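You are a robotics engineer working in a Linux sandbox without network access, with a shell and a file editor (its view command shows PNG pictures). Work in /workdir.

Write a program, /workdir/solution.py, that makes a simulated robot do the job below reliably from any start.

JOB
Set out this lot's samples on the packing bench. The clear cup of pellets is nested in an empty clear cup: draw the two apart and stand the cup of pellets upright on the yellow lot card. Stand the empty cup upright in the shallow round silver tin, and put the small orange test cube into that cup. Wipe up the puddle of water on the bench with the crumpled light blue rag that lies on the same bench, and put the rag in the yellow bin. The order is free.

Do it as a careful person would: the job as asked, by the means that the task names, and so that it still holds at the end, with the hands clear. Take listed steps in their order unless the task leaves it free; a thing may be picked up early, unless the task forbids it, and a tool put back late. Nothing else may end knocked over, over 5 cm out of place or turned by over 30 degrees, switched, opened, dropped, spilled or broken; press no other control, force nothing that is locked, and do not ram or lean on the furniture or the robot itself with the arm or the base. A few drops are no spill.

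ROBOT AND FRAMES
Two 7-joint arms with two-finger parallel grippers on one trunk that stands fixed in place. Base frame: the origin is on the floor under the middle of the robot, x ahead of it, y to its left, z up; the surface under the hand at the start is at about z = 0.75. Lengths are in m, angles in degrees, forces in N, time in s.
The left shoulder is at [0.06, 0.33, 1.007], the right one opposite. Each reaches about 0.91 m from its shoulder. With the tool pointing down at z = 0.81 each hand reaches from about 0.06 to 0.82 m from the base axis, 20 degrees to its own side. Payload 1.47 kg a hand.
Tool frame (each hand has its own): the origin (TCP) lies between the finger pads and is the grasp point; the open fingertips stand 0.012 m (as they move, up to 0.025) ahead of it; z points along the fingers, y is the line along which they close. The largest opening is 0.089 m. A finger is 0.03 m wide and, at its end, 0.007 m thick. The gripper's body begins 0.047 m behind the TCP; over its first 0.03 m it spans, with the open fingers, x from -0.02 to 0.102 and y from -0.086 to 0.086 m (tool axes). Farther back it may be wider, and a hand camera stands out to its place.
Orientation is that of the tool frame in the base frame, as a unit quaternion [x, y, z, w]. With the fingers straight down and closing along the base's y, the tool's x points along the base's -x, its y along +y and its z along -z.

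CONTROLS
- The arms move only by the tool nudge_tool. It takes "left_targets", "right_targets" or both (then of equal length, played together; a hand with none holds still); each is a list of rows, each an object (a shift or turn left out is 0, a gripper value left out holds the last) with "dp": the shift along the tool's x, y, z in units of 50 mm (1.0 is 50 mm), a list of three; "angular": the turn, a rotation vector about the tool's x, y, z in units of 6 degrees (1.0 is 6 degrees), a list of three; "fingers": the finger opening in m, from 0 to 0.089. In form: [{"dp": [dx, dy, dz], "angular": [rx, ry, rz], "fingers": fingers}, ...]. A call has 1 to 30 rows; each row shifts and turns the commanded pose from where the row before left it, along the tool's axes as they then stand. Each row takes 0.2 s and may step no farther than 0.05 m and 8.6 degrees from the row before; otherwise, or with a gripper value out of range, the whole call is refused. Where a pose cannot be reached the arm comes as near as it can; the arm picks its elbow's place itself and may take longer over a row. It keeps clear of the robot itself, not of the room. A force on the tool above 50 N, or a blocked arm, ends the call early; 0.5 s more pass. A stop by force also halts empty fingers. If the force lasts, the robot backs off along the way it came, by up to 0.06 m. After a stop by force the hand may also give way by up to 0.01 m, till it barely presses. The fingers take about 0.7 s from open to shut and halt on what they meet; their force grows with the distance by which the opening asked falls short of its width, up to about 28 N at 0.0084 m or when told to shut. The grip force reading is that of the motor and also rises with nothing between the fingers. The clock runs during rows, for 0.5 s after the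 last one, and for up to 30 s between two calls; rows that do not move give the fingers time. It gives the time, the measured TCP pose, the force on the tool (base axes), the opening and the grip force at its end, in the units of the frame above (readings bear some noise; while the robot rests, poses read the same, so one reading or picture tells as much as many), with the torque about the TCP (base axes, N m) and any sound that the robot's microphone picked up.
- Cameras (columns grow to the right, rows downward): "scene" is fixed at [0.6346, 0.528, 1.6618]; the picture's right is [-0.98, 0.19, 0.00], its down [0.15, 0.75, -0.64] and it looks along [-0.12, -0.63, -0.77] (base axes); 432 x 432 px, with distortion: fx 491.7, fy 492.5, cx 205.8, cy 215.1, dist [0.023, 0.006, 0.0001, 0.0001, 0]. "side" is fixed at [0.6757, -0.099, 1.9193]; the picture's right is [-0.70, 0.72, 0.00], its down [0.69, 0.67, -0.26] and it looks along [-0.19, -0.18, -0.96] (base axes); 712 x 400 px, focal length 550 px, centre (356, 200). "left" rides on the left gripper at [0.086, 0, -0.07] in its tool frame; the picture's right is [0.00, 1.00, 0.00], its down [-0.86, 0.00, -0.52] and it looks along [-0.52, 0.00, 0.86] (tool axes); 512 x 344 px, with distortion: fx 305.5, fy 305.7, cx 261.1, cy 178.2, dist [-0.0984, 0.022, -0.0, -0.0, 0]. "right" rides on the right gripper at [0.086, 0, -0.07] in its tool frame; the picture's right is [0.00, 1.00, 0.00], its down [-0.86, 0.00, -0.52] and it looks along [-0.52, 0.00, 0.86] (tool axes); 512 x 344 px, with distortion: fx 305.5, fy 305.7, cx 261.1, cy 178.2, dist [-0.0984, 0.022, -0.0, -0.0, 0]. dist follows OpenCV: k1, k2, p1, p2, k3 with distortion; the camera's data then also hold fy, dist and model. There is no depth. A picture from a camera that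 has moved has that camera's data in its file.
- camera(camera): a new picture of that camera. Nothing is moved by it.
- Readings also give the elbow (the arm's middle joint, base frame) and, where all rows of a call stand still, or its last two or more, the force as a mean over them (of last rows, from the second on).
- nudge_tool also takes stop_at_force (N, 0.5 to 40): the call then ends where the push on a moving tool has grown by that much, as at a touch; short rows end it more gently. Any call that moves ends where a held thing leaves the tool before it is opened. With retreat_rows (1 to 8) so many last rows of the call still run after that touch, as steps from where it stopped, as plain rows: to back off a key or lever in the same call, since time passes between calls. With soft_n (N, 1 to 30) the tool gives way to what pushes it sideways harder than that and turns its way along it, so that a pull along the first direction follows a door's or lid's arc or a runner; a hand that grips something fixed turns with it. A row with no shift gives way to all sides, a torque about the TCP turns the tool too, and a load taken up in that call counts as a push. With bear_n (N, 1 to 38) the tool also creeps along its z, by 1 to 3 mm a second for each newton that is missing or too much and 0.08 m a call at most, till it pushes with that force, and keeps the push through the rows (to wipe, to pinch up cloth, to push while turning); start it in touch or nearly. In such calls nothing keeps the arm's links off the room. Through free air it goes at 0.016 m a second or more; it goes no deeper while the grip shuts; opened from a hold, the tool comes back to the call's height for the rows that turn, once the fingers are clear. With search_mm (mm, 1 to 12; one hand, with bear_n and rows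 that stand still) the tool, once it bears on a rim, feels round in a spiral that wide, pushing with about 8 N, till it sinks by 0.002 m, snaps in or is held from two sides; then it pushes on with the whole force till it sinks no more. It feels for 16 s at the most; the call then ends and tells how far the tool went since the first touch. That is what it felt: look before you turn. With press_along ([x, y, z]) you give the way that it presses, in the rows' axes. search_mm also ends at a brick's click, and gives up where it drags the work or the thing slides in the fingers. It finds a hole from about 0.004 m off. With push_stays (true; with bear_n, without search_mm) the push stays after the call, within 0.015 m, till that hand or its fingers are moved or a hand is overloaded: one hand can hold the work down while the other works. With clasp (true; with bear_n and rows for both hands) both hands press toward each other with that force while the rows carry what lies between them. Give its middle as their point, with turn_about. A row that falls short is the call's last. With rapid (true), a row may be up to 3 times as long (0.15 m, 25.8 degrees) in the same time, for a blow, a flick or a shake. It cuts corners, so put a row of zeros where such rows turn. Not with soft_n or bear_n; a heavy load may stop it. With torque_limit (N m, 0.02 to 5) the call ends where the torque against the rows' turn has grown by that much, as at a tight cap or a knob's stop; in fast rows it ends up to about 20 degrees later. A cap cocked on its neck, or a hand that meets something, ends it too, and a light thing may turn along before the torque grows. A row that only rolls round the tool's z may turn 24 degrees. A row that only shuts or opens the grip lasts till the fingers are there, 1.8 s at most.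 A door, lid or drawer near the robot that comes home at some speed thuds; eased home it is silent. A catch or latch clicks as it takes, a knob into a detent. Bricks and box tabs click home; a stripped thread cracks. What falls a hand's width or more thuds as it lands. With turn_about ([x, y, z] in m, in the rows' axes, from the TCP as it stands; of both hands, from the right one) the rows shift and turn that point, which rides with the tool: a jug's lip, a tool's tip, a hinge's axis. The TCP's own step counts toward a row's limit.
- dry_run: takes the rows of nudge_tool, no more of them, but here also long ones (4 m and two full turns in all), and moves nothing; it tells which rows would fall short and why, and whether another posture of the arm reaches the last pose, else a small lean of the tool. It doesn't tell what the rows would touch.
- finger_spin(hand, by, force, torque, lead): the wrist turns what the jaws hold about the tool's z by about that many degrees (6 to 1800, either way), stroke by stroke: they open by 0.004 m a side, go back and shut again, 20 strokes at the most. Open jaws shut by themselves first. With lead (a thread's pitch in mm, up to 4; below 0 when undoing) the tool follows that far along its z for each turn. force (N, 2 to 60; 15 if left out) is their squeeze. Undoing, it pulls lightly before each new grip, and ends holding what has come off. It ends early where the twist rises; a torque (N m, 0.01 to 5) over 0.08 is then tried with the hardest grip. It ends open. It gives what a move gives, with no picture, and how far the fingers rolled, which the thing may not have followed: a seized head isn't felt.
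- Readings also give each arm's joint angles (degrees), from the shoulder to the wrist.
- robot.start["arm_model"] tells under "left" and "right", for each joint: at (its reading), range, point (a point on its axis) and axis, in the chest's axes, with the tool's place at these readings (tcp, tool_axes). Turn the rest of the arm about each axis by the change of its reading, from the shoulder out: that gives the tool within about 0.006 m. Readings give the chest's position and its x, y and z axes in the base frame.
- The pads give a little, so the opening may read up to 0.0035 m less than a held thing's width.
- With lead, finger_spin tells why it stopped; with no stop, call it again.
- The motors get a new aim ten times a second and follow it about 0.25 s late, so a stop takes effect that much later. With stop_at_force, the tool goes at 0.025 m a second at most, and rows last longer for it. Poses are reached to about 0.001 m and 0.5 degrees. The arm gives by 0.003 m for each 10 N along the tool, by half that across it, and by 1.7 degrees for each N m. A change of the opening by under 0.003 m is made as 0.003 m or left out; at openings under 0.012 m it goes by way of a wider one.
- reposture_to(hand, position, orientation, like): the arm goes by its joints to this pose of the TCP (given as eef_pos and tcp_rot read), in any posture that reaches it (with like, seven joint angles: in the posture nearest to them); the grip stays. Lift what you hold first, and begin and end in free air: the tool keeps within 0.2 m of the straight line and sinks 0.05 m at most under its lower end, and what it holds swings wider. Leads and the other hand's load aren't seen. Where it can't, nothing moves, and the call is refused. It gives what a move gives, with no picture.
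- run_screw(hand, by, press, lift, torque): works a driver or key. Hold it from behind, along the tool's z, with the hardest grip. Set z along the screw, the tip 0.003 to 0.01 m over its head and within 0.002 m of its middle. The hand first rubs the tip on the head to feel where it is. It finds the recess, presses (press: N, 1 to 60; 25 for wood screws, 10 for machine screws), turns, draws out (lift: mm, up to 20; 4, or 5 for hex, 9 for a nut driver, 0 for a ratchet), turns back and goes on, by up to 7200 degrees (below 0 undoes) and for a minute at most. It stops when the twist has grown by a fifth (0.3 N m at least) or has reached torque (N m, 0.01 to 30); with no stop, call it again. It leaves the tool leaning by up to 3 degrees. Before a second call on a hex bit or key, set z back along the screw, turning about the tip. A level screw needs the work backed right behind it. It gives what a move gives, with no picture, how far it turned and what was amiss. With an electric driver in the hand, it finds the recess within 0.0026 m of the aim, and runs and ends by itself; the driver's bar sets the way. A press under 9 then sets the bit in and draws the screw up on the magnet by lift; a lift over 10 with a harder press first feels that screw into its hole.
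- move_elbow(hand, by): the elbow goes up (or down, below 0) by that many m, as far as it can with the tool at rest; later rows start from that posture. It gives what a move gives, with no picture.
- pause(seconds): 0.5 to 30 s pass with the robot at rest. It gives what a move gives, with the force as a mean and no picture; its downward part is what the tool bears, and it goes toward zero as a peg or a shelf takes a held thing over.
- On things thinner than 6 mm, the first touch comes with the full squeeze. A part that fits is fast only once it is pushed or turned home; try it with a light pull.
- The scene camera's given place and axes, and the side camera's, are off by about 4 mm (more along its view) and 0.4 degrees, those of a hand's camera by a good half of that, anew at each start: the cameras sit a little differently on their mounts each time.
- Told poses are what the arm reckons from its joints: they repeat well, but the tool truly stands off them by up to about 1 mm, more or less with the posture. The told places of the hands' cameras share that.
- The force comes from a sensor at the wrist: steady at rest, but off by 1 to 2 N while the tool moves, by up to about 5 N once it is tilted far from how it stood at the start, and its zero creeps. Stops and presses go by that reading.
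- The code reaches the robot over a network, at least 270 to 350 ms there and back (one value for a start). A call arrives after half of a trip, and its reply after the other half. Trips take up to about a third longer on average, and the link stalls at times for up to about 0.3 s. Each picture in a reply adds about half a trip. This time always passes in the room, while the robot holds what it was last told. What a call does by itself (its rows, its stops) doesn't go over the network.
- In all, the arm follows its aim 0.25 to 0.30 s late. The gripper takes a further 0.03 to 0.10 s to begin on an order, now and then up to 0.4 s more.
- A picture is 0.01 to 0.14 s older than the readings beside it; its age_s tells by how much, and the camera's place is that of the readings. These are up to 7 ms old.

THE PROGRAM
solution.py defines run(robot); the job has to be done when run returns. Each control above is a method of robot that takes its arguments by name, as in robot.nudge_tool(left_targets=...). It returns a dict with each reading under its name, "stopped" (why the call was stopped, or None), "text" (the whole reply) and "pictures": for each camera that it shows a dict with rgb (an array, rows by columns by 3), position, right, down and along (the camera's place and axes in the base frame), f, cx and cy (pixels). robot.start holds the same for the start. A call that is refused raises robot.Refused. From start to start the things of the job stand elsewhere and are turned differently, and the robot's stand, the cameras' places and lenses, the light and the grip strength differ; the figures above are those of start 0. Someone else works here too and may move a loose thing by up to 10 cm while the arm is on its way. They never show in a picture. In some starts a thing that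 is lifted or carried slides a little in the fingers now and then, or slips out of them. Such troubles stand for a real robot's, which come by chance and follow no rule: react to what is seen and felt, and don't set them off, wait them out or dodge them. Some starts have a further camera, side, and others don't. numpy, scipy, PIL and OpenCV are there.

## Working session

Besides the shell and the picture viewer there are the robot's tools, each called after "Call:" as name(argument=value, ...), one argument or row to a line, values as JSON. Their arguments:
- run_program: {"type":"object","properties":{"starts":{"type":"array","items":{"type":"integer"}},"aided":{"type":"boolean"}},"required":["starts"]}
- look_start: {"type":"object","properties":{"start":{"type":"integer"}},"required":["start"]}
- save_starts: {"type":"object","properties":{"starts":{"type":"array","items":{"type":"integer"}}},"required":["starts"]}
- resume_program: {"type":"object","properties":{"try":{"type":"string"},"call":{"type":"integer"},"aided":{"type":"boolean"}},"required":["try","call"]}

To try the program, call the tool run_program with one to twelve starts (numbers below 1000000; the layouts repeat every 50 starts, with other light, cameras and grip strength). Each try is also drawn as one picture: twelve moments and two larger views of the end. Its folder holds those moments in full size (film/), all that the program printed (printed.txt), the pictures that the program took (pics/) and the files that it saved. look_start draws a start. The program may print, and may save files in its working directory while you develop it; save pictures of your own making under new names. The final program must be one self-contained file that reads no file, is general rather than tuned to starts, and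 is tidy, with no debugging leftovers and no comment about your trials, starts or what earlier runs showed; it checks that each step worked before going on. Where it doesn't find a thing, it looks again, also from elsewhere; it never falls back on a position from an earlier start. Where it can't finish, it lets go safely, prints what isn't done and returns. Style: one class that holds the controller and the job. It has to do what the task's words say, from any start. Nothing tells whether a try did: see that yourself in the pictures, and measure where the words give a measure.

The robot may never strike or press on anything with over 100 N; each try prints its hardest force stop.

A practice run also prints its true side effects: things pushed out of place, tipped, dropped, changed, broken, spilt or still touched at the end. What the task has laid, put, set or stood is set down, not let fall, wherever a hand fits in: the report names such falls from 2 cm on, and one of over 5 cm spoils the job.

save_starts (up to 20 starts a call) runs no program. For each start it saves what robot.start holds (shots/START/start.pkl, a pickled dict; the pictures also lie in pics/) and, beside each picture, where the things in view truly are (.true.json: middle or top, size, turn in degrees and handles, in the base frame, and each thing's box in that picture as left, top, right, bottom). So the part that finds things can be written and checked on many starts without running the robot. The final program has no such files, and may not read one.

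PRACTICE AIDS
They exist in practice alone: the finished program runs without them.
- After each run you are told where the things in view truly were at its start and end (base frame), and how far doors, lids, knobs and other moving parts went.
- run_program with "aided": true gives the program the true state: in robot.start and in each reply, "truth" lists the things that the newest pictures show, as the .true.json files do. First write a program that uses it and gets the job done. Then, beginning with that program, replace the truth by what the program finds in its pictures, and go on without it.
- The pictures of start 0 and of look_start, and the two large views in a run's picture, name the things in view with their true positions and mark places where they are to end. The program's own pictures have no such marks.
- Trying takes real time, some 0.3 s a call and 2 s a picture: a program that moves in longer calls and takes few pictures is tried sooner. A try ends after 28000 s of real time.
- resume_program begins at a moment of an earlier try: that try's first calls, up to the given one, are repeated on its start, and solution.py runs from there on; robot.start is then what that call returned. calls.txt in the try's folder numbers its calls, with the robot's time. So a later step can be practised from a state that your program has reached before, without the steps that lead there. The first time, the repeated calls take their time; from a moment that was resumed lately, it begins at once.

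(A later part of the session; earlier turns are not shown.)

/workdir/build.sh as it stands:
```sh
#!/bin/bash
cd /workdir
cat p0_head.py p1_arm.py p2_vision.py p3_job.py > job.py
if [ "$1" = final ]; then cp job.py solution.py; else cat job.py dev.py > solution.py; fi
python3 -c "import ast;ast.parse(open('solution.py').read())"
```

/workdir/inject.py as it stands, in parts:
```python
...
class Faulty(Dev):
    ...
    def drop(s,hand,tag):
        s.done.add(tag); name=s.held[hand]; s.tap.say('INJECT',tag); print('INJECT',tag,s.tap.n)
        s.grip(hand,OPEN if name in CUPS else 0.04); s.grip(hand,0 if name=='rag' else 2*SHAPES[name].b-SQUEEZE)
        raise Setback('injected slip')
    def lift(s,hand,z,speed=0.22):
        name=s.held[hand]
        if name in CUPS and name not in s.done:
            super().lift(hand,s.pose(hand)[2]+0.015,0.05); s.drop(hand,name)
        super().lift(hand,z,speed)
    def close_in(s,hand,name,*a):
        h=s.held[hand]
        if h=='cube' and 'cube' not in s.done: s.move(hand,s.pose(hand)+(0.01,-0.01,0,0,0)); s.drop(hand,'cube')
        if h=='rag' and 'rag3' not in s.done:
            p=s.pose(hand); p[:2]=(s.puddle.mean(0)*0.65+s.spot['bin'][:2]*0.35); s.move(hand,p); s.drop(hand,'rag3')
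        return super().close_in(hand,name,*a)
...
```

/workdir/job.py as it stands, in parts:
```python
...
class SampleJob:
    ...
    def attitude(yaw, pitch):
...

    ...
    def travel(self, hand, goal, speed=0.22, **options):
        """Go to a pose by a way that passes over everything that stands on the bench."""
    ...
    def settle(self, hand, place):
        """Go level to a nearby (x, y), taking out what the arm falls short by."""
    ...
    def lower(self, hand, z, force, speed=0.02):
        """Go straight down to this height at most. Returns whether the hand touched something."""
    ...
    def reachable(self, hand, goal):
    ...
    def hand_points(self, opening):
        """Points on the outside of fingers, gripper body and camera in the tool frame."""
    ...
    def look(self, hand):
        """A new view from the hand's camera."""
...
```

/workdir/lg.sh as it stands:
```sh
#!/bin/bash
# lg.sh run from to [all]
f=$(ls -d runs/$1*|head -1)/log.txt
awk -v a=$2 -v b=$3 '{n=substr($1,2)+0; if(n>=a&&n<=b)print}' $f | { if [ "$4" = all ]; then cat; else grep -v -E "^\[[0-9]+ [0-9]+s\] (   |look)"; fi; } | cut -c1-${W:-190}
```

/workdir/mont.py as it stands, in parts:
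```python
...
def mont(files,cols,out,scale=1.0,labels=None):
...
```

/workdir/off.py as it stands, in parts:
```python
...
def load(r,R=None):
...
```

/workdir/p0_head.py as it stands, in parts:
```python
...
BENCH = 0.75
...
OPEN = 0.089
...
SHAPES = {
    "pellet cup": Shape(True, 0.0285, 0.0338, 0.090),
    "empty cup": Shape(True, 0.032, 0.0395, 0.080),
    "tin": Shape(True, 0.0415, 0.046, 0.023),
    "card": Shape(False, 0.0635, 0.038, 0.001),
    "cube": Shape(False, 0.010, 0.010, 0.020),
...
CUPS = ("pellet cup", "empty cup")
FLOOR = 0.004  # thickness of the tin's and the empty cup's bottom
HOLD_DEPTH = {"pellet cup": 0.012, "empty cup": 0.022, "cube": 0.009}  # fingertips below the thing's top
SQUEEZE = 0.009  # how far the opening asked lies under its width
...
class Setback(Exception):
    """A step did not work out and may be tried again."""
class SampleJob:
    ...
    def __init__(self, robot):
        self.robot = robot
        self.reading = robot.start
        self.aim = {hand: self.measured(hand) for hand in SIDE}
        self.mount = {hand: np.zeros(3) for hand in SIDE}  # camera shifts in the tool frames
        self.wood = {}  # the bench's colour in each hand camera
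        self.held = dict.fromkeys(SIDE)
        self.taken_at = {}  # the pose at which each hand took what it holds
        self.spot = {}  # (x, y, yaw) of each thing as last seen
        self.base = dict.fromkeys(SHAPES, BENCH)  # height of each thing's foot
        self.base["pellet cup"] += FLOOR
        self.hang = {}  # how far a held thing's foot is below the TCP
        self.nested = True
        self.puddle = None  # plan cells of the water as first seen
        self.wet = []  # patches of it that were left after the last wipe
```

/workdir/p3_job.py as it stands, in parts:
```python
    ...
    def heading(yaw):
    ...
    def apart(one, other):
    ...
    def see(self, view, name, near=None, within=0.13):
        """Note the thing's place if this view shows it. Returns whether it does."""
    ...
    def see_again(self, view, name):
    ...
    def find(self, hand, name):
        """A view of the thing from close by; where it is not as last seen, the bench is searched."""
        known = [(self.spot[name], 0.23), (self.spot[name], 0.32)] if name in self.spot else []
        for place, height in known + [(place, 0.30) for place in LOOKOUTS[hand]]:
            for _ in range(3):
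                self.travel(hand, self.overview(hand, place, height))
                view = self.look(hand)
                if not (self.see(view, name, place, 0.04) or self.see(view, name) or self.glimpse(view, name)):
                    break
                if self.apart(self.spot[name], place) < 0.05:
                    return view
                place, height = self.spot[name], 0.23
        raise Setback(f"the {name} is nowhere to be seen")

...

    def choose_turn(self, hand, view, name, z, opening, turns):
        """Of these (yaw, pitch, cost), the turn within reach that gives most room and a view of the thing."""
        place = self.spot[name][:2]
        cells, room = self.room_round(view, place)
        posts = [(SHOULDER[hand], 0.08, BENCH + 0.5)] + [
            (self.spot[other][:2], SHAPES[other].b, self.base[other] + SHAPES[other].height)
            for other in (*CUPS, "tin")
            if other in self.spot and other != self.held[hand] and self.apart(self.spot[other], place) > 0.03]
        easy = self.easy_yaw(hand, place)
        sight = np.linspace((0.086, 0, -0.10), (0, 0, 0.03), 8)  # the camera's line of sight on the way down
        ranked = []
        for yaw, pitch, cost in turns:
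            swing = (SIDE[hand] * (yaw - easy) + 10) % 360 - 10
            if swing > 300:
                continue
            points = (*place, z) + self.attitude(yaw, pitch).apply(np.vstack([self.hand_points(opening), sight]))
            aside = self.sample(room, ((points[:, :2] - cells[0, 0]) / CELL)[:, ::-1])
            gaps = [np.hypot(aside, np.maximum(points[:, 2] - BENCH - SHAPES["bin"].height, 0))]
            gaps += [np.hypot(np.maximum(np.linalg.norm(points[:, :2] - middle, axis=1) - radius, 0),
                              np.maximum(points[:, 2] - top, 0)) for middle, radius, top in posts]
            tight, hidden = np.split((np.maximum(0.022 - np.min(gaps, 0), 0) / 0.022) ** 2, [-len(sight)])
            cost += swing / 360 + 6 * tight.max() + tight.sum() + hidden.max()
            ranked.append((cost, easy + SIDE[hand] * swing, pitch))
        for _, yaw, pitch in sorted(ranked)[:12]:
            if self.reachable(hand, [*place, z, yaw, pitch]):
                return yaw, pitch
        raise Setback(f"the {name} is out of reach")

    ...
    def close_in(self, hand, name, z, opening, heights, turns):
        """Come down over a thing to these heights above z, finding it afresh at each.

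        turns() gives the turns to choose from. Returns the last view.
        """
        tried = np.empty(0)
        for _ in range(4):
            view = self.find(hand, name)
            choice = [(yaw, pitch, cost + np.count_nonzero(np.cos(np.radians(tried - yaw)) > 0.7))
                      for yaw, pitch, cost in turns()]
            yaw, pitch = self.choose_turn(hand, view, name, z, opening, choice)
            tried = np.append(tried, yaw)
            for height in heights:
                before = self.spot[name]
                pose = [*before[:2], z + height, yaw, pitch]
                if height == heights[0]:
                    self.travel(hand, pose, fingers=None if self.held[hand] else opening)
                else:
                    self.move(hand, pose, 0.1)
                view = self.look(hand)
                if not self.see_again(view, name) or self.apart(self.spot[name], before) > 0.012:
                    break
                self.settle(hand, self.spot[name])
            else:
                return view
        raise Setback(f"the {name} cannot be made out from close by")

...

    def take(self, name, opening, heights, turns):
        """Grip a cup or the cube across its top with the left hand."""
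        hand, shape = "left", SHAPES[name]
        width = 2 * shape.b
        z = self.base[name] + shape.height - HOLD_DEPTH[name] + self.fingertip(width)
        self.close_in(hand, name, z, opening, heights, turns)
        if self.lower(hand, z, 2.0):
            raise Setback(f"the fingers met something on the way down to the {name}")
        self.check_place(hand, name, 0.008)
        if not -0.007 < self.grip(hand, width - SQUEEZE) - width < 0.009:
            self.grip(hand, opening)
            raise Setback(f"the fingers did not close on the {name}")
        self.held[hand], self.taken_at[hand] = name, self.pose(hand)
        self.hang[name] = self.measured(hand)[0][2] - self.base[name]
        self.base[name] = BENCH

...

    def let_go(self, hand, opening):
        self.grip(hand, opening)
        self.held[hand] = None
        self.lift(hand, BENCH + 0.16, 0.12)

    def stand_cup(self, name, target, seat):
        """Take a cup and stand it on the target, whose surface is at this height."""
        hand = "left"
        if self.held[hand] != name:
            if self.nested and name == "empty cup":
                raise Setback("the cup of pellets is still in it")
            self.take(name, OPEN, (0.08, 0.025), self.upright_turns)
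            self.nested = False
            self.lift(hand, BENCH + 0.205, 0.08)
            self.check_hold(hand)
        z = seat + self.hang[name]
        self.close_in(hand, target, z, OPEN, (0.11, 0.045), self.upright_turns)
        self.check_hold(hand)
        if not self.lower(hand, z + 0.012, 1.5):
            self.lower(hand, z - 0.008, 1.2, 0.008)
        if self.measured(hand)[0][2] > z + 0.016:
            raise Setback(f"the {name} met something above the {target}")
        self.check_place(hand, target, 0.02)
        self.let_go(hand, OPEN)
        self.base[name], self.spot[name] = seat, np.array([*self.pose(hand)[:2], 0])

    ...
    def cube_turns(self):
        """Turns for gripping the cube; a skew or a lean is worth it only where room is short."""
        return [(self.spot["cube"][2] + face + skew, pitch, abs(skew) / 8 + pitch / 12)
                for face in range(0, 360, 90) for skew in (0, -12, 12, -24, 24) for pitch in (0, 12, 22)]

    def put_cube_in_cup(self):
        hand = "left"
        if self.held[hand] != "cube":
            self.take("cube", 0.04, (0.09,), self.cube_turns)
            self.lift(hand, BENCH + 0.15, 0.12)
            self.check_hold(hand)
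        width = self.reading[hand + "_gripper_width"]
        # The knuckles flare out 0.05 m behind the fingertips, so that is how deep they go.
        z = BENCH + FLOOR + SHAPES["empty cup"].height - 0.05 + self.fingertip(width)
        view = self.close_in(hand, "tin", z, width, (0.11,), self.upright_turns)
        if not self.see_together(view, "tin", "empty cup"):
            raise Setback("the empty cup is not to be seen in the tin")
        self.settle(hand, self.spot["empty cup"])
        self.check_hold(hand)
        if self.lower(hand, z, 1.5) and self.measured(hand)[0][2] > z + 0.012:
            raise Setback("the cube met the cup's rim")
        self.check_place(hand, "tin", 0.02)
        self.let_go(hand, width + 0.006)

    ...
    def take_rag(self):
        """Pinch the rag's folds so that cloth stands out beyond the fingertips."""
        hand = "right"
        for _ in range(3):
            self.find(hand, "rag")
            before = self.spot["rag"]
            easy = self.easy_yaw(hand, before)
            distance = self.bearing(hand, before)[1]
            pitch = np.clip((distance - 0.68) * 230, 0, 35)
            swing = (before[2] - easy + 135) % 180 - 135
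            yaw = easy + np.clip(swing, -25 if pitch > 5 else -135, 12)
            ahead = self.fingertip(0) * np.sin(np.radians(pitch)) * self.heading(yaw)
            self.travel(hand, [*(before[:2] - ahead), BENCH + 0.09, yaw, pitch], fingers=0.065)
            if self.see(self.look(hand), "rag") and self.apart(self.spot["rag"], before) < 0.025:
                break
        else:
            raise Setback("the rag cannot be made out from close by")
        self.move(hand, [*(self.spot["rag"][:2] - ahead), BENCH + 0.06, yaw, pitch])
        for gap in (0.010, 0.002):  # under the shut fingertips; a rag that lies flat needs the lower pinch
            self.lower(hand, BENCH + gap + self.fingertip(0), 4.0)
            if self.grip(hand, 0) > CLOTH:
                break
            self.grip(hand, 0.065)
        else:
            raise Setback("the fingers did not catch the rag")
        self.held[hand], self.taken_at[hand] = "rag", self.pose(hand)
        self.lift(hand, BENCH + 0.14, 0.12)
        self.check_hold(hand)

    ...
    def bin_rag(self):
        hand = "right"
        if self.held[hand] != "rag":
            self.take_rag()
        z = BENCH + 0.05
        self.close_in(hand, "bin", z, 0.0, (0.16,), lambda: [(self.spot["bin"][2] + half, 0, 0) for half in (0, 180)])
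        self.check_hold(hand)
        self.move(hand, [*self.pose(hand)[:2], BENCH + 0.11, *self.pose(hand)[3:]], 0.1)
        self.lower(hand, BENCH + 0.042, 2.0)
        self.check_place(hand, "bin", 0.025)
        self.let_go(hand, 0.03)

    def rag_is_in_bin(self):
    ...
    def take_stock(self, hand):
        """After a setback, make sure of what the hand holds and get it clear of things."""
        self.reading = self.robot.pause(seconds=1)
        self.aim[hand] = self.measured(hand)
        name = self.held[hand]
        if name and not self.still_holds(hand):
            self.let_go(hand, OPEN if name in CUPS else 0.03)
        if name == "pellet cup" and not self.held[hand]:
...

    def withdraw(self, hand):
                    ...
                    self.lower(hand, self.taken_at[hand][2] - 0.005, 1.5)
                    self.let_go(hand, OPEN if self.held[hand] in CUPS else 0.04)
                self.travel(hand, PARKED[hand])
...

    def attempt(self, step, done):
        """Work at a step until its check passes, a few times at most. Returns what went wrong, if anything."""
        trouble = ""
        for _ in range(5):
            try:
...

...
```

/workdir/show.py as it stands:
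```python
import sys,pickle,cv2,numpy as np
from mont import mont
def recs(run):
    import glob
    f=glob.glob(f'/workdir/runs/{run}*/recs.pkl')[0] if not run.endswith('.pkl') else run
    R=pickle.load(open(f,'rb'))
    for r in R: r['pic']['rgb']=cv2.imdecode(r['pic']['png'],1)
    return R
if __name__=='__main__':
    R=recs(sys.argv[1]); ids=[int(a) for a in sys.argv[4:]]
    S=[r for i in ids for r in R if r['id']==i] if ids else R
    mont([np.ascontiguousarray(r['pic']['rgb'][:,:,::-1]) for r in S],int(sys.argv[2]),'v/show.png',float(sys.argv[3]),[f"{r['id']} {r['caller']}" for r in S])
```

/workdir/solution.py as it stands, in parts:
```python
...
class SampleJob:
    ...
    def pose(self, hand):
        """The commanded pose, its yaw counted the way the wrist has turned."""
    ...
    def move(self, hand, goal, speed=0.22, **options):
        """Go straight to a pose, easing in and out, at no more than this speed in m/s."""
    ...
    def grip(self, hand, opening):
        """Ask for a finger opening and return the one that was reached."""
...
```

View /workdir/v/show.png

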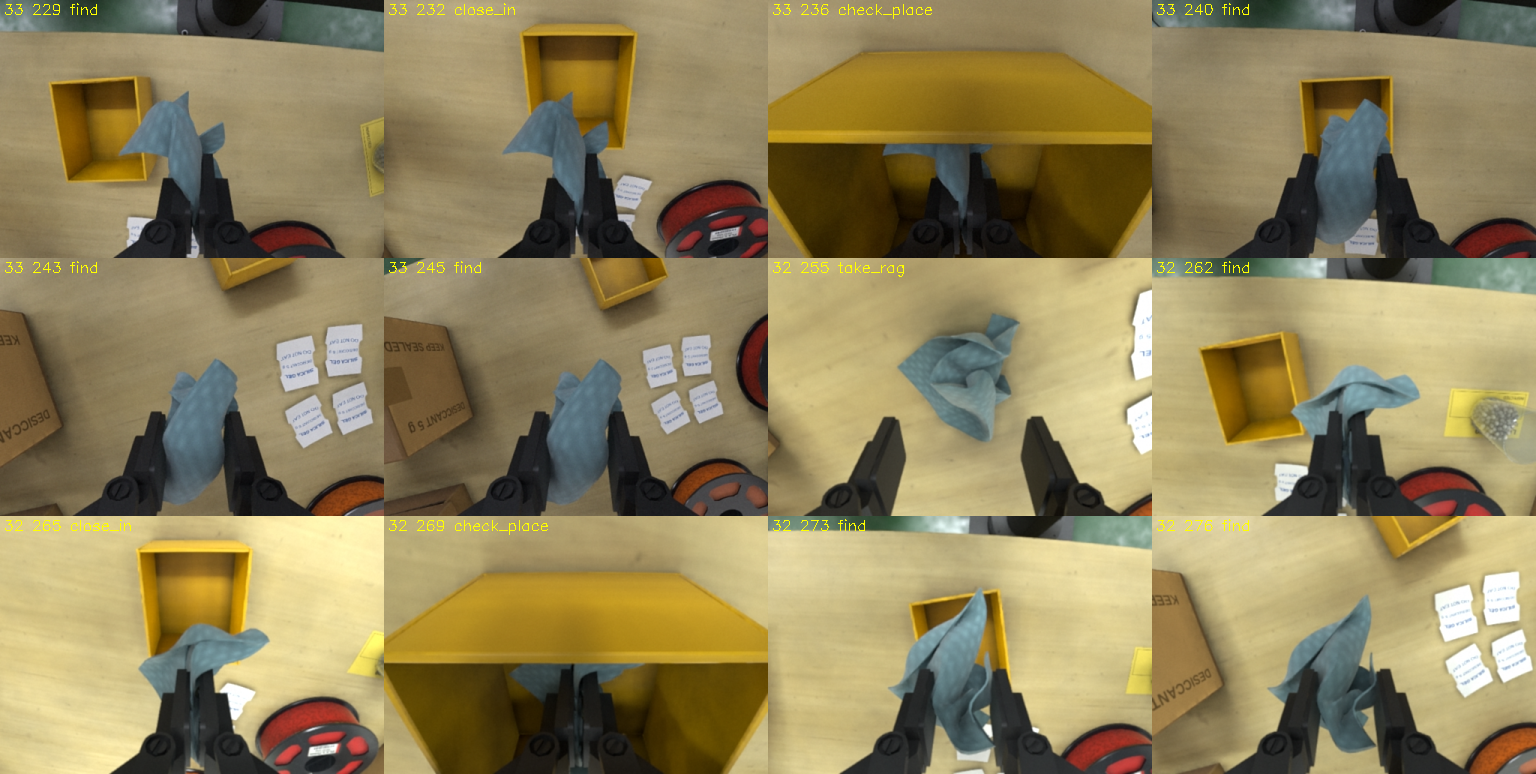

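```bash
cd /workdir && python3 - <<'E'
s=open('p0_head.py').read()
s=s.replace("HOLD_DEPTH = {",'WIDE = {"pellet cup": OPEN, "empty cup": OPEN, "cube": 0.04, "rag": 0.065}  # opening that clears a thing\nHOLD_DEPTH = {')
open('p0_head.py','w').write(s)
s=open('p3_job.py').read()
s=s.replace("def take(self, name, opening, heights, turns):","def take(self, name, heights, turns):")
s=s.replace('''        hand, shape = "left", SHAPES[name]
        width = 2 * shape.b
''','''        hand, shape = "left", SHAPES[name]
        width, opening = 2 * shape.b, WIDE[name]
''')
s=s.replace("self.take(name, OPEN, (0.08","self.take(name, (0.08").replace('self.take("cube", 0.04, (','self.take("cube", (')
s=s.replace('''    def let_go(self, hand, opening):
        self.grip(hand, opening)
''','''    def let_go(self, hand, opening=None):
        self.grip(hand, opening or WIDE[self.held[hand]])
''')
s=s.replace("self.let_go(hand, OPEN)\n","self.let_go(hand)\n")
s=s.replace("self.let_go(hand, OPEN if name in CUPS else 0.03)","self.let_go(hand)").replace("self.let_go(hand, OPEN if self.held[hand] in CUPS else 0.04)","self.let_go(hand)")
s=s.replace("fingers=0.065)",'fingers=WIDE["rag"])').replace("self.grip(hand, 0.065)",'self.grip(hand, WIDE["rag"])')
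s=s.replace('''        self.let_go(hand, 0.03)
''','''        # The folds spring back and cling, so the fingers open further as the bin leaves them room.
        for opening, height in ((0.03, 0.062), (0.054, 0.105)):
            self.grip(hand, opening)
            self.lift(hand, BENCH + height, 0.06)
        self.let_go(hand, OPEN)
''')
open('p3_job.py','w').write(s)
s=open('inject.py').read()
s=s.replace("OPEN if name in CUPS else 0.04","WIDE[name]").replace("if name in CUPS and name not in s.done:","if name=='empty cup' and name not in s.done:").replace("s.pose(hand)[2]+0.015,0.05)","s.pose(hand)[2]+0.10,0.08)").replace("if h=='cube' and 'cube' not in s.done: s.move(hand,s.pose(hand)+(0.01,-0.01,0,0,0))","if h=='cube' and 'cube' not in s.done: p=s.pose(hand); p[:2]=(p[:2]+s.spot['tin'][:2])/2; s.move(hand,p)")
open('inject.py','w').write(s)
E
grep -n "let_go" p3_job.py; ./build.sh && cat inject.py >> solution.py; grep -h "check_place" -A1 runs/018_*/log.txt | grep see | cut -d']' -f2- | cut -c1-110 | sort | awk '{print}' | head -50
```

```text
189:    def let_go(self, hand, opening=None):
212:        self.let_go(hand)
247:        self.let_go(hand, width + 0.006)
373:        self.let_go(hand, OPEN)
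394:            self.let_go(hand)
409:                    self.let_go(hand)
 see bin in 236 [ 0.363  -0.2328  5.    ] err [1.  1.2] yaw -1 [0.6  0.62] cpu 0.5
 see bin in 242 [ 0.386  -0.2065  8.8   ] err [1.  0.5] yaw -0 [0.6  0.62] cpu 0.5
 see bin in 243 [  0.2737  -0.2998 111.2   ] err [-4.3 -0.8] yaw 0 [0.57 0.62] cpu 0.6
 see bin in 269 [ 0.383  -0.2248 11.9   ] err [0.  1.2] yaw -0 [0.63 0.67] cpu 0.7
 see bin in 310 [ 0.3838 -0.2288 11.9   ] err [ 0.7 -1.8] yaw -0 [0.6  0.62] cpu 0.5
 see card in 50 [ 0.3708  0.0705 46.3   ] err [-0.2 -0.5] yaw -1 [0.91 1.  ] cpu 1.0
 see card in 51 [ 0.391  0.18  21.3  ] err [-1.  0.] yaw -1 [0.91 0.99] cpu 0.9
 see card in 51 [ 0.4198  0.1003 90.    ] err [-0.3  0.3] yaw 0 [0.92 1.  ] cpu 1.0
 see card in 64 [3.432e-01 1.500e-02 1.550e+02] err [ 0.2 -1. ] yaw 0 [0.88 0.96] cpu 1.0
 see cube in 106 [ 0.2833  0.1925 10.    ] err [-0.7 -1.5] yaw 0 [0.91 0.65] cpu 0.3
 see cube in 107 [2.017e-01 1.850e-02 6.680e+01] err [-0.3 -0.5] yaw 1 [0.84 0.58] cpu 0.3
 see cube in 111 [ 2.625e-01 -1.300e-03  3.440e+01] err [-1.5 -0.3] yaw 0 [0.93 0.91] cpu 0.3
 see cube in 122 [ 2.628e-01 -2.300e-03  3.430e+01] err [-1.3 -1.3] yaw 0 [0.93 0.8 ] cpu 0.3
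 see cube in 123 [ 0.2935  0.1825 10.    ] err [-0.5 -1.5] yaw -1 [0.9  0.66] cpu 0.3
 see cube in 124 [2.115e-01 8.000e-03 6.930e+01] err [ 0.5 -1. ] yaw 0 [0.82 0.56] cpu 0.3
 see cube in 94 [ 0.2673  0.0938 33.2   ] err [-0.7  0.8] yaw 1 [0.94 0.82] cpu 0.3
 see cube in 94 [ 0.2748  0.099  25.6   ] err [-1.3 -1. ] yaw -0 [0.93 0.76] cpu 0.3
 see empty cup in 63 [ 0.4007 -0.0802  0.    ] err [ 0.7 -0.3] [0.77 0.82] cpu 0.1
 see empty cup in 64 [ 0.401  -0.0802  0.    ] err [ 1.  -0.3] [0.72 0.75] cpu 0.1
 see empty cup in 65 [ 0.4013 -0.079   0.    ] err [1.3 1. ] [0.8  0.78] cpu 0.1
 see empty cup in 77 [ 0.3495 -0.1302  0.    ] err [-0.5 -0.3] [0.68 0.69] cpu 0.1
 see empty cup in 81 [ 0.3975 -0.0732  0.    ] err [-0.5  0.8] [0.83 0.77] cpu 0.1
 see pellet cup in 20 [ 0.3985 -0.0798  0.    ] err [-1.5  0.3] [0.82 0.93] cpu 0.1
 see pellet cup in 20 [ 0.3988 -0.0788  0.    ] err [-1.3  1.3] [0.77 0.97] cpu 0.1
 see pellet cup in 20 [ 0.3995 -0.0795  0.    ] err [-0.5  0.5] [0.78 1.  ] cpu 0.1
 see pellet cup in 33 [ 0.3495 -0.1308  0.    ] err [-0.5 -0.8] [0.79 1.  ] cpu 0.0
 see pellet cup in 38 [ 0.399  -0.0795  0.    ] err [-1.   0.5] [0.82 0.99] cpu 0.1
 see pellet cup in 39 [ 0.3988 -0.0788  0.    ] err [-1.2  1.3] [0.76 0.98] cpu 0.1
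 see pellet cup in 39 [ 0.399  -0.0798  0.    ] err [-1.   0.3] [0.79 0.99] cpu 0.1
 see pellet cup in 52 [ 0.3493 -0.131   0.    ] err [-0.7 -1. ] [0.79 1.  ] cpu 0.1
 see tin in 132 NO  [0.52 0.48] cpu 0.1
 see tin in 133 NO  [0.54 0.77] cpu 0.1
 see tin in 134 NO  [0.58 0.51] cpu 0.1
 see tin in 81 [0.4318 0.3865 0.    ] err [-0.3 -0.5] [0.83 0.9 ] cpu 0.1
 see tin in 81 [0.4322 0.2922 0.    ] err [0.3 0.2] [0.86 0.93] cpu 0.1
 see tin in 94 [0.3985 0.3965 0.    ] err [ 1.5 -0.5] [0.82 0.96] cpu 0.1
 see tin in 95 [0.3348 0.274  0.    ] err [0.7 0. ] [0.85 0.98] cpu 0.1
```

Call:
run_program(
  starts=[32,33,36,37],
  aided=true,
)

```text
start 32: the program ran to its end; ended at 489 s after 245 calls; force stops 0; side effects: none; picture: runs/019_start32/film.png
truly, at the start (base frame, m): sample cup middle [0.4, -0.08, 0.799], turned -90.0 degrees; lot card middle [0.42, 0.1, 0.75], turned -90.0 degrees; weighing cup middle [0.4, -0.08, 0.79], turned -90.0 degrees; empty sample tin middle [0.432, 0.292, 0.761], turned 45.0 degrees; orange test cube middle [0.268, 0.093, 0.76], turned -58.0 degrees; bench rag middle [0.748, -0.479, 0.759], its own corners [[0.711, -0.428, 0.751], [0.692, -0.504, 0.751], [0.793, -0.516, 0.751], [0.804, -0.476, 0.752]], 33% lying open; parts bin middle [0.383, -0.226, 0.787], turned 102.0 degrees; bagged spool middle [0.61, 0.04, 0.781], turned -70.0 degrees; desiccant sachet middle [0.55, -0.13, 0.753]; desiccant sachet middle [0.55, -0.2, 0.753]; desiccant sachet middle [0.64, -0.13, 0.753]
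truly, at the end (base frame, m): sample cup middle [0.421, 0.099, 0.796], turned -60.0 degrees; lot card middle [0.42, 0.1, 0.75], turned -90.0 degrees; weighing cup middle [0.431, 0.292, 0.794], turned -48.0 degrees; empty sample tin middle [0.432, 0.292, 0.761], turned 45.0 degrees; orange test cube middle [0.429, 0.293, 0.768], turned -19.0 degrees; bench rag middle [0.387, -0.228, 0.771], its own corners [[0.334, -0.267, 0.797], [0.435, -0.238, 0.754], [0.416, -0.219, 0.754], [0.346, -0.221, 0.754]], 28% lying open; parts bin middle [0.383, -0.227, 0.787], turned 102.0 degrees; desiccant carton middle [0.45, -0.655, 0.842], turned -93.0 degrees; code scanner scan button middle [0.55, 0.54, 0.829], slid to -0.0 (shut 0.0, open 0.005); mailer box middle [0.625, 0.33, 0.783], turned -90.0 degrees
truly, parts that move: code scanner scan button slides from 0 (shut) to 5 (open) mm: -0 at the start, -0 to -0 on the way, -0 at the end; mailer box lid turns from 0 (shut) to 150 (open) degrees: 115 at the start, 110 to 115 on the way, 115 at the end; mailer box tuck flap turns from 90 (shut) to 0 (open) degrees: -0 at the start, -0 to -0 on the way, -0 at the end; mailer box lid turns from 0 (shut) to 150 (open) degrees: 110 at the start, 110 to 110 on the way, 110 at the end; mailer box lid turns from 0 (shut) to 150 (open) degrees: 110.3 at the start, 110.3 to 110.3 on the way, 110.3 at the end
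INJECT empty cup 49
[51 92s] SETBACK injected slip
INJECT cube 92
[94 161s] SETBACK injected slip
INJECT rag1 138
[140 258s] SETBACK injected slip
INJECT rag2 163
[165 318s] SETBACK injected slip
INJECT rag3 202
[204 420s] SETBACK injected slip
Done: stand the cup of pellets on the card.
Done: stand the empty cup in the tin.
Done: put the cube into the empty cup.
Done: wipe up the puddle.
Done: put the rag in the bin.

start 33: the program ran to its end; ended at 762 s after 327 calls; force stops 0; side effects: none; picture: runs/019_start33/film.png
truly, at the start (base frame, m): sample cup middle [0.4, -0.08, 0.799], turned -90.0 degrees; lot card middle [0.392, 0.18, 0.75], turned 22.0 degrees; weighing cup middle [0.4, -0.08, 0.79], turned -90.0 degrees; empty sample tin middle [0.432, 0.387, 0.761], turned 39.0 degrees; orange test cube middle [0.276, 0.1, 0.76], turned -154.0 degrees; bench rag middle [0.748, -0.479, 0.759], its own corners [[0.711, -0.428, 0.751], [0.692, -0.504, 0.751], [0.793, -0.516, 0.751], [0.804, -0.476, 0.752]], 33% lying open; parts bin middle [0.362, -0.234, 0.787], turned -84.0 degrees; desiccant sachet middle [0.55, -0.2, 0.753]; desiccant sachet middle [0.55, -0.13, 0.753]; desiccant sachet middle [0.64, -0.2, 0.753]
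truly, at the end (base frame, m): sample cup middle [0.393, 0.176, 0.796], turned -59.0 degrees; lot card middle [0.392, 0.18, 0.75], turned 22.0 degrees; weighing cup middle [0.431, 0.386, 0.794], turned -32.0 degrees; empty sample tin middle [0.432, 0.387, 0.761], turned 39.0 degrees; orange test cube middle [0.381, 0.223, 0.76], turned 4.0 degrees; bench rag middle [0.366, -0.235, 0.764], its own corners [[0.335, -0.277, 0.762], [0.405, -0.258, 0.754], [0.421, -0.262, 0.761], [0.34, -0.216, 0.754]], 38% lying open; parts bin middle [0.362, -0.233, 0.787], turned -84.0 degrees; desiccant carton middle [0.45, -0.655, 0.842], turned -93.0 degrees; mailer box middle [0.625, 0.33, 0.783], turned -90.0 degrees
truly, parts that move: mailer box lid turns from 0 (shut) to 150 (open) degrees: 115 at the start, 110 to 115 on the way, 115 at the end; mailer box tuck flap turns from 90 (shut) to 0 (open) degrees: -0 at the start, -0 to -0 on the way, -0 at the end; code scanner scan button slides from 0 (shut) to 5 (open) mm: -0 at the start, -0 to -0 on the way, -0 at the end; code scanner power switch turns from 0 (shut) to 50 (open) degrees: 50 at the start, 50 to 50 on the way, 50 at the end; mailer box lid turns from 0 (shut) to 150 (open) degrees: 110 at the start, 110 to 110 on the way, 110 at the end; mailer box lid turns from 0 (shut) to 150 (open) degrees: 110.3 at the start, 110.3 to 110.3 on the way, 110.3 at the end
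INJECT empty cup 47
[49 91s] SETBACK injected slip
[90 158s] SETBACK the fingers did not close on the cube
INJECT cube 105
[107 190s] SETBACK injected slip
[121 221s] SETBACK the fingers met something on the way down to the cube
[133 258s] SETBACK the fingers met something on the way down to the cube
[145 295s] SETBACK the fingers met something on the way down to the cube
INJECT rag1 161
[163 333s] SETBACK injected slip
INJECT rag2 186
[188 392s] SETBACK injected slip
INJECT rag3 225
[227 494s] SETBACK injected slip
[276 587s] SETBACK the fingers met something on the way down to the cube
[288 627s] SETBACK the fingers met something on the way down to the cube
[300 667s] SETBACK the fingers met something on the way down to the cube
[312 707s] SETBACK the fingers met something on the way down to the cube
[324 747s] SETBACK the fingers met something on the way down to the cube
Done: stand the cup of pellets on the card.
Done: stand the empty cup in the tin.
Not done: put the cube into the empty cup (the fingers met something on the way down to the cube).
Done: wipe up the puddle.
Done: put the rag in the bin.

start 36: the program ran to its end; ended at 480 s after 240 calls; force stops 0; side effects: none; picture: runs/019_start36/film.png
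truly, at the start (base frame, m): sample cup middle [0.4, -0.08, 0.799], turned -90.0 degrees; lot card middle [0.319, 0.224, 0.75], turned 111.0 degrees; weighing cup middle [0.4, -0.08, 0.79], turned -90.0 degrees; empty sample tin middle [0.439, 0.402, 0.761], turned -47.0 degrees; orange test cube middle [0.286, -0.079, 0.76], turned 171.0 degrees; bench rag middle [0.748, -0.479, 0.759], its own corners [[0.711, -0.428, 0.751], [0.692, -0.504, 0.751], [0.793, -0.516, 0.751], [0.804, -0.476, 0.752]], 33% lying open; parts bin middle [0.317, -0.209, 0.787], turned -65.0 degrees; bagged spool middle [0.61, 0.04, 0.781], turned -70.0 degrees; desiccant sachet middle [0.55, -0.13, 0.753]; mailer box middle [0.625, 0.33, 0.783], turned -90.0 degrees; desiccant sachet middle [0.55, -0.2, 0.753]; desiccant sachet middle [0.64, -0.13, 0.753]; mailer box lid middle [0.773, 0.33, 0.918], turned to 115.0 degrees (shut 0.0, open 150.0); mailer box tuck flap middle [0.835, 0.33, 1.037], turned to -0.0 degrees (shut 90.0, open 0.0)
truly, at the end (base frame, m): sample cup middle [0.32, 0.224, 0.796], turned -60.0 degrees; lot card middle [0.319, 0.224, 0.75], turned 111.0 degrees; weighing cup middle [0.438, 0.402, 0.794], turned -47.0 degrees; empty sample tin middle [0.439, 0.402, 0.761], turned -47.0 degrees; orange test cube middle [0.439, 0.404, 0.768], turned 119.0 degrees; bench rag middle [0.316, -0.21, 0.767], its own corners [[0.327, -0.21, 0.754], [0.334, -0.172, 0.754], [0.29, -0.177, 0.754], [0.287, -0.249, 0.754]], 33% lying open; parts bin middle [0.317, -0.21, 0.787], turned -65.0 degrees; desiccant carton middle [0.45, -0.655, 0.842], turned -93.0 degrees; code scanner scan button middle [0.55, 0.54, 0.829], slid to -0.0 (shut 0.0, open 0.005); mailer box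 middle [0.625, 0.33, 0.783], turned -90.0 degrees
truly, parts that move: mailer box lid turns from 0 (shut) to 150 (open) degrees: 115 at the start, 110 to 115 on the way, 115 at the end; mailer box tuck flap turns from 90 (shut) to 0 (open) degrees: -0 at the start, -0 to -0 on the way, -0 at the end; code scanner scan button slides from 0 (shut) to 5 (open) mm: -0 at the start, -0 to -0 on the way, -0 at the end; code scanner power switch turns from 0 (shut) to 50 (open) degrees: 50 at the start, 50 to 50 on the way, 50 at the end; mailer box lid turns from 0 (shut) to 150 (open) degrees: 110 at the start, 110 to 110 on the way, 110 at the end; mailer box lid turns from 0 (shut) to 150 (open) degrees: 110.3 at the start, 110.3 to 110.3 on the way, 110.3 at the end
INJECT empty cup 48
[50 92s] SETBACK injected slip
INJECT cube 90
[92 163s] SETBACK injected slip
INJECT rag1 132
[134 238s] SETBACK injected slip
INJECT rag2 154
[156 286s] SETBACK injected slip
INJECT rag3 195
[197 396s] SETBACK injected slip
Done: stand the cup of pellets on the card.
Done: stand the empty cup in the tin.
Done: put the cube into the empty cup.
Done: wipe up the puddle.
Done: put the rag in the bin.

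start 37: the program ran to its end; ended at 768 s after 323 calls; force stops 0; side effects: none; picture: runs/019_start37/film.png
truly, at the start (base frame, m): sample cup middle [0.45, -0.13, 0.799], turned -90.0 degrees; lot card middle [0.385, 0.15, 0.75], turned -153.0 degrees; weighing cup middle [0.45, -0.13, 0.79], turned -90.0 degrees; empty sample tin middle [0.376, 0.305, 0.761], turned -83.0 degrees; orange test cube middle [0.467, -0.042, 0.76], turned 129.0 degrees; bench rag middle [0.798, -0.529, 0.759], its own corners [[0.761, -0.478, 0.751], [0.742, -0.554, 0.751], [0.844, -0.566, 0.751], [0.854, -0.526, 0.752]], 33% lying open; parts bin middle [0.484, -0.251, 0.787], turned -105.0 degrees; desiccant sachet middle [0.6, -0.25, 0.753]; desiccant carton middle [0.5, -0.705, 0.842], turned -93.0 degrees; desiccant sachet middle [0.6, -0.18, 0.753]; bagged spool middle [0.66, -0.01, 0.781], turned -70.0 degrees; desiccant sachet middle [0.69, -0.25, 0.753]; desiccant sachet middle [0.69, -0.18, 0.753]
truly, at the end (base frame, m): sample cup middle [0.386, 0.15, 0.796], turned -135.0 degrees; lot card middle [0.385, 0.15, 0.75], turned -153.0 degrees; weighing cup middle [0.377, 0.304, 0.794], turned -116.0 degrees; empty sample tin middle [0.376, 0.305, 0.761], turned -83.0 degrees; orange test cube middle [0.624, 0.098, 0.76], turned -96.0 degrees; bench rag middle [0.482, -0.252, 0.767], its own corners [[0.481, -0.205, 0.772], [0.477, -0.271, 0.754], [0.509, -0.284, 0.754], [0.459, -0.231, 0.754]], 36% lying open; parts bin middle [0.484, -0.251, 0.787], turned -105.0 degrees; desiccant carton middle [0.5, -0.705, 0.842], turned -93.0 degrees
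truly, parts that move: mailer box lid turns from 0 (shut) to 150 (open) degrees: 115 at the start, 110 to 115 on the way, 115 at the end; code scanner power switch turns from 0 (shut) to 50 (open) degrees: 50 at the start, 50 to 50 on the way, 50 at the end; code scanner scan button slides from 0 (shut) to 5 (open) mm: -0 at the start, -0 to -0 on the way, -0 at the end; mailer box tuck flap turns from 90 (shut) to 0 (open) degrees: -0 at the start, -0 to -0 on the way, -0 at the end; mailer box lid turns from 0 (shut) to 150 (open) degrees: 110 at the start, 110 to 110 on the way, 110 at the end; mailer box lid turns from 0 (shut) to 150 (open) degrees: 110.3 at the start, 110.3 to 110.3 on the way, 110.3 at the end
INJECT empty cup 51
[53 109s] SETBACK injected slip
INJECT cube 93
[95 181s] SETBACK injected slip
[109 214s] SETBACK the fingers met something on the way down to the cube
[121 251s] SETBACK the fingers met something on the way down to the cube
[133 288s] SETBACK the fingers met something on the way down to the cube
[145 324s] SETBACK the fingers met something on the way down to the cube
INJECT rag1 161
[163 362s] SETBACK injected slip
INJECT rag2 183
[185 411s] SETBACK injected slip
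INJECT rag3 224
[226 519s] SETBACK injected slip
[271 606s] SETBACK the fingers met something on the way down to the cube
[284 644s] SETBACK the fingers met something on the way down to the cube
[296 681s] SETBACK the fingers met something on the way down to the cube
[308 718s] SETBACK the fingers met something on the way down to the cube
[320 755s] SETBACK the fingers met something on the way down to the cube
Done: stand the cup of pellets on the card.
Done: stand the empty cup in the tin.
Not done: put the cube into the empty cup (the fingers met something on the way down to the cube).
Done: wipe up the puddle.
Done: put the rag in the bin.
```

```bash
cd /workdir && grep -h "turn cube" runs/01[5-8]_*/log.txt | awk '{print $NF}' | sort | uniq -c | tr '\n' ' '; echo; ./lg.sh 019_start33 108 133 all | grep -v "look" | cut -c1-150 | tail -18; grep "turn cube" runs/019_start3[37]/log.txt | cut -d: -f2 | tr '\n' ' '; python3 - <<'E'
from show import *
ims=[];labs=[]
for run,lo,hi in (('019_start33',108,121),('019_start37',96,109)):
    R=[r for r in recs(run) if lo<=r['id']<=hi][-3:]
    ims+=[np.ascontiguousarray(r['pic']['rgb'][:,:,::-1]) for r in R]; labs+=[f"{run[-2:]} {r['id']} {r['caller']}" for r in R]
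mont(ims,3,'v/show.png',0.9,labs)
E
```

```text
     75 0.]       1 22.] 
[117 216s]    left 30  [0.3792, 0.2235, 0.9003] F [-0.3, 0.2, 0.1] w 0.04 g 0.0 q7 95.8 ez 1.29  
[118 217s]    left 1  [0.379, 0.2232, 0.8765] F [-0.1, -0.3, 0.0] w 0.04 g 0.0 q7 96.4 ez 1.29  
[119 217s] see cube in 119 [0.381  0.2242 5.6   ] err [-0.   1.2] yaw 2 [0.95 0.99] cpu 0.3
[120 219s]    left 1  [0.3812, 0.2242, 0.8766] F [-0.1, 0.1, 0.2] w 0.04 g 0.0 q7 96.3 ez 1.29  
[121 221s]    left 23 {'stop_at_force': 2.0} [0.3816, 0.2236, 0.8644] F [0.0, 0.1, 0.2] w 0.04 g 0.1 q7 96.9 ez 1.29 stopped in row 5 (left hand): the
[121 221s] SETBACK the fingers met something on the way down to the cube
[123 224s]    left 2  [0.3812, 0.2248, 0.8998] F [-0.3, 0.0, 0.2] w 0.04 g 0.2 q7 95.8 ez 1.29  
[124 231s]    left 30  [0.3813, 0.2244, 0.9397] F [-0.4, -0.1, 0.0] w 0.04 g 0.1 q7 -34.7 ez 1.29  
[125 238s]    left 30  [0.3817, 0.2236, 0.9795] F [0.0, 0.0, 0.0] w 0.04 g 0.1 q7 -165.1 ez 1.30  
[126 238s] see cube in 126 [0.379  0.2227 3.1   ] err [-2.  -0.3] yaw -1 [0.95 0.99] cpu 0.1
[127 238s] turn cube [273.   0.]
[128 246s]    left 30  [0.3806, 0.2238, 0.9395] F [-0.2, -0.1, -0.1] w 0.04 g 0.2 q7 -34.7 ez 1.28  
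[129 253s]    left 30  [0.3799, 0.2231, 0.8998] F [0.0, -0.2, 0.1] w 0.04 g 0.0 q7 96.5 ez 1.29  
[130 254s]    left 1  [0.3795, 0.2235, 0.8755] F [-0.3, -0.1, 0.0] w 0.04 g 0.2 q7 97.2 ez 1.29  
[131 254s] see cube in 131 [0.3812 0.2245 5.6   ] err [0.2 1.5] yaw 2 [0.95 0.99] cpu 0.3
[132 256s]    left 1  [0.3817, 0.2243, 0.8761] F [-0.2, -0.2, -0.1] w 0.04 g 0.1 q7 97.1 ez 1.29  
[133 258s]    left 23 {'stop_at_force': 2.0} [0.3821, 0.2243, 0.863] F [-0.3, -0.1, -0.2] w 0.04 g 0.0 q7 97.7 ez 1.30 stopped in row 6 (left hand): t
[133 258s] SETBACK the fingers met something on the way down to the cube
[82 140s] turn cube [26.  0.] [97 167s] turn cube [22.  0.] [115 201s] turn cube [274.   0.] [127 238s] turn cube [273.   0.] [139 275s] turn cube [273.   0.] [270 568s] turn cube [273.   0.] [282 604s] turn cube [272.   0.] [294 644s] turn cube [272.   0.] [306 684s] turn cube [272.   0.] [318 724s] turn cube [273.   0.] [84 158s] turn cube [39.  0.] [103 193s] turn cube [261.   0.] [115 231s] turn cube [260.   0.] [127 267s] turn cube [263.   0.] [139 304s] turn cube [258.   0.] [265 585s] turn cube [263.   0.] [277 623s] turn cube [263.   0.] [290 661s] turn cube [258.   0.] [302 697s] turn cube [263.   0.] [314 734s] turn cube [260.   0.] 
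```

View /workdir/v/show.png

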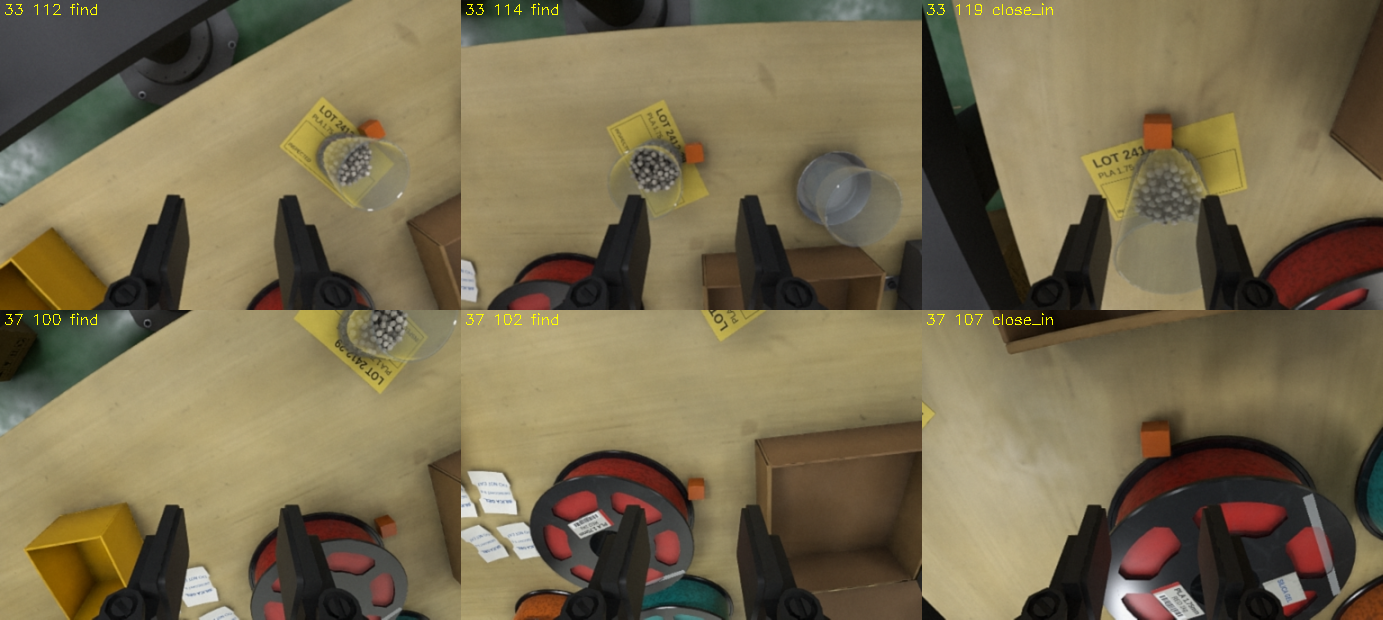

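```bash
cd /workdir && python3 - <<'E'
s=open('p3_job.py').read()
s=s.replace('''    def choose_turn(self, hand, view, name, z, opening, turns):
        """Of these (yaw, pitch, cost), the turn within reach that gives most room and a view of the thing."""
''','''    def over(self, name, z, yaw, pitch):
        """The pose at a thing; a leaning hand stands back, so that its fingertips do not reach past it."""
        lean = np.sin(np.radians(pitch))
        return np.array([*(self.spot[name][:2] - 0.037 * lean * self.heading(yaw)), z - 0.008 * lean, yaw, pitch])

    def choose_turn(self, hand, view, name, z, opening, turns):
        """Of these (yaw, pitch, cost), the turn within reach that gives most room and a view of the thing."""
''')
s=s.replace('''            points = (*place, z) + self.attitude(yaw, pitch).apply(np.vstack([self.hand_points(opening), sight]))
''','''            points = self.over(name, z, yaw, pitch)[:3] + self.attitude(yaw, pitch).apply(outline)
''')
s=s.replace('''        ranked = []
''','''        outline = np.vstack([self.hand_points(opening), sight])
        ranked = []
''')
s=s.replace('''            ranked.append((cost, easy''','''            cost += sum(0.5 + 2 * (pose[4] == pitch) for pose in self.tried
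                        if self.apart(pose, place) < 0.03 and self.heading(pose[3] - yaw)[0] > 0.7)
            ranked.append((cost, easy''')
s=s.replace('''            if self.reachable(hand, [*place, z, yaw, pitch]):
                return yaw, pitch
''','''            pose = self.over(name, z, yaw, pitch)
            if self.reachable(hand, pose):
                self.tried.append(pose)
                return yaw, pitch
''')
a=s.index("        tried = np.empty(0)"); b=s.index('        raise Setback(f"the {name} cannot be made out from close by")')
s=s[:a]+'''        for _ in range(4):
            yaw, pitch = self.choose_turn(hand, self.find(hand, name), name, z, opening, turns())
            for height in heights:
                before = self.spot[name]
                pose = self.over(name, z + height, yaw, pitch)
                if height == heights[0]:
                    self.travel(hand, pose, fingers=None if self.held[hand] else opening)
                else:
                    self.move(hand, pose, 0.1)
                view = self.look(hand)
                if not self.see_again(view, name) or self.apart(self.spot[name], before) > 0.012:
                    break
                self.settle(hand, self.over(name, z, yaw, pitch))
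            else:
                return view
'''+s[b:]
s=s.replace('''        view = self.look(hand)
        if self.see(view, name, self.spot[name]) and self.apart(self.spot[name], view.tcp) > within:
''','''        before = self.spot[name]
        if self.see(self.look(hand), name, before) and self.apart(self.spot[name], before) > within:
''')
s=s.replace("        if self.lower(hand, z, 2.0):\n","        if self.lower(hand, self.over(name, z, *self.pose(hand)[3:])[2], 2.0):\n")
s=s.replace("abs(skew) / 8 + pitch / 12)","abs(skew) / 8 + pitch / 16)").replace("for pitch in (0, 12, 22)]","for pitch in (0, 12, 22, 30)]")
s=s.replace('''        trouble = ""
        for _ in range(5):''','''        trouble, self.tried = "", []
        for _ in range(5):''')
open('p3_job.py','w').write(s)
s=open('p0_head.py').read()
s=s.replace("        self.nested = True\n","        self.nested = True\n        self.tried = []  # the poses from which the present step has gone at things\n")
open('p0_head.py','w').write(s)
E
cat > t13.py <<'E'
from off import *
import os
def turns(run,R):
    S=[r for k,r in enumerate(R[:-1]) if r['caller']=='find' and R[k+1]['caller']=='close_in' and r['held'] is None and any(f[0]=='cube' and f[3] is not None for f in r['fits'])]
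    return S
for d in sorted(glob.glob('runs/01[6-9]_*')):
    R=recs(d+'/recs.pkl'); out=[]
    for r in turns(d,R)[:3]:
        j,v=load(r,R); j.spot['cube']=[f[3] for f in r['fits'] if f[0]=='cube'][-1]; j.reachable=lambda *a:True
        z=0.786; t=[np.round(j.choose_turn('left',v,'cube',z,0.04,j.cube_turns())).astype(int).tolist() for _ in range(2)]
        out.append((r['id'],*t))
    print(os.path.basename(d),out)
E
python3 t13.py
```

```text
016_start11 [(67, [213, 12], [189, 0])]
016_start15 [(66, [119, 0], [29, 0])]
016_start18 [(63, [21, 0], [201, 0])]
016_start19 [(68, [58, 0], [238, 0])]
016_start20 [(65, [169, 0], [-11, 0])]
016_start44 [(62, [60, 0], [150, 0])]
016_start49 [(64, [36, 0], [126, 0])]
016_start52 [(75, [2, 0], [272, 22])]
017_start21 [(63, [11, 0], [101, 0])]
017_start22 [(65, [16, 0], [106, 0])]
017_start23 [(62, [15, 0], [105, 0])]
017_start24 [(63, [12, 0], [12, 12]), (73, [17, 0], [107, 0])]
017_start25 [(63, [-6, 0], [-6, 12])]
017_start26 [(62, [241, 0], [151, 0])]
017_start27 [(62, [29, 0], [119, 0])]
017_start28 [(63, [12, 12], [12, 0])]
017_start29 [(66, [28, 0], [208, 0])]
017_start30 [(63, [176, 0], [-4, 0]), (79, [80, 12], [80, 22])]
018_start31 [(101, [-24, 0], [66, 0]), (117, [-21, 0], [69, 0])]
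018_start32 [(87, [32, 0], [122, 0])]
018_start33 [(87, [25, 0], [115, 0]), (104, [30, 0], [120, 0]), (115, [34, 0], [124, 0])]
018_start34 [(100, [10, 0], [100, 0]), (116, [11, 0], [101, 0])]
019_start32 [(82, [32, 0], [123, 0]), (101, [246, 0], [66, 0])]
019_start33 [(81, [26, 0], [116, 0]), (96, [22, 0], [112, 0]), (114, [286, 30], [286, 22])]
019_start36 [(81, [-9, 0], [81, 0]), (99, [26, 0], [116, 0])]
019_start37 [(83, [39, 0], [129, 0]), (102, [261, 0], [81, 0]), (114, [260, 0], [80, 0])]
```

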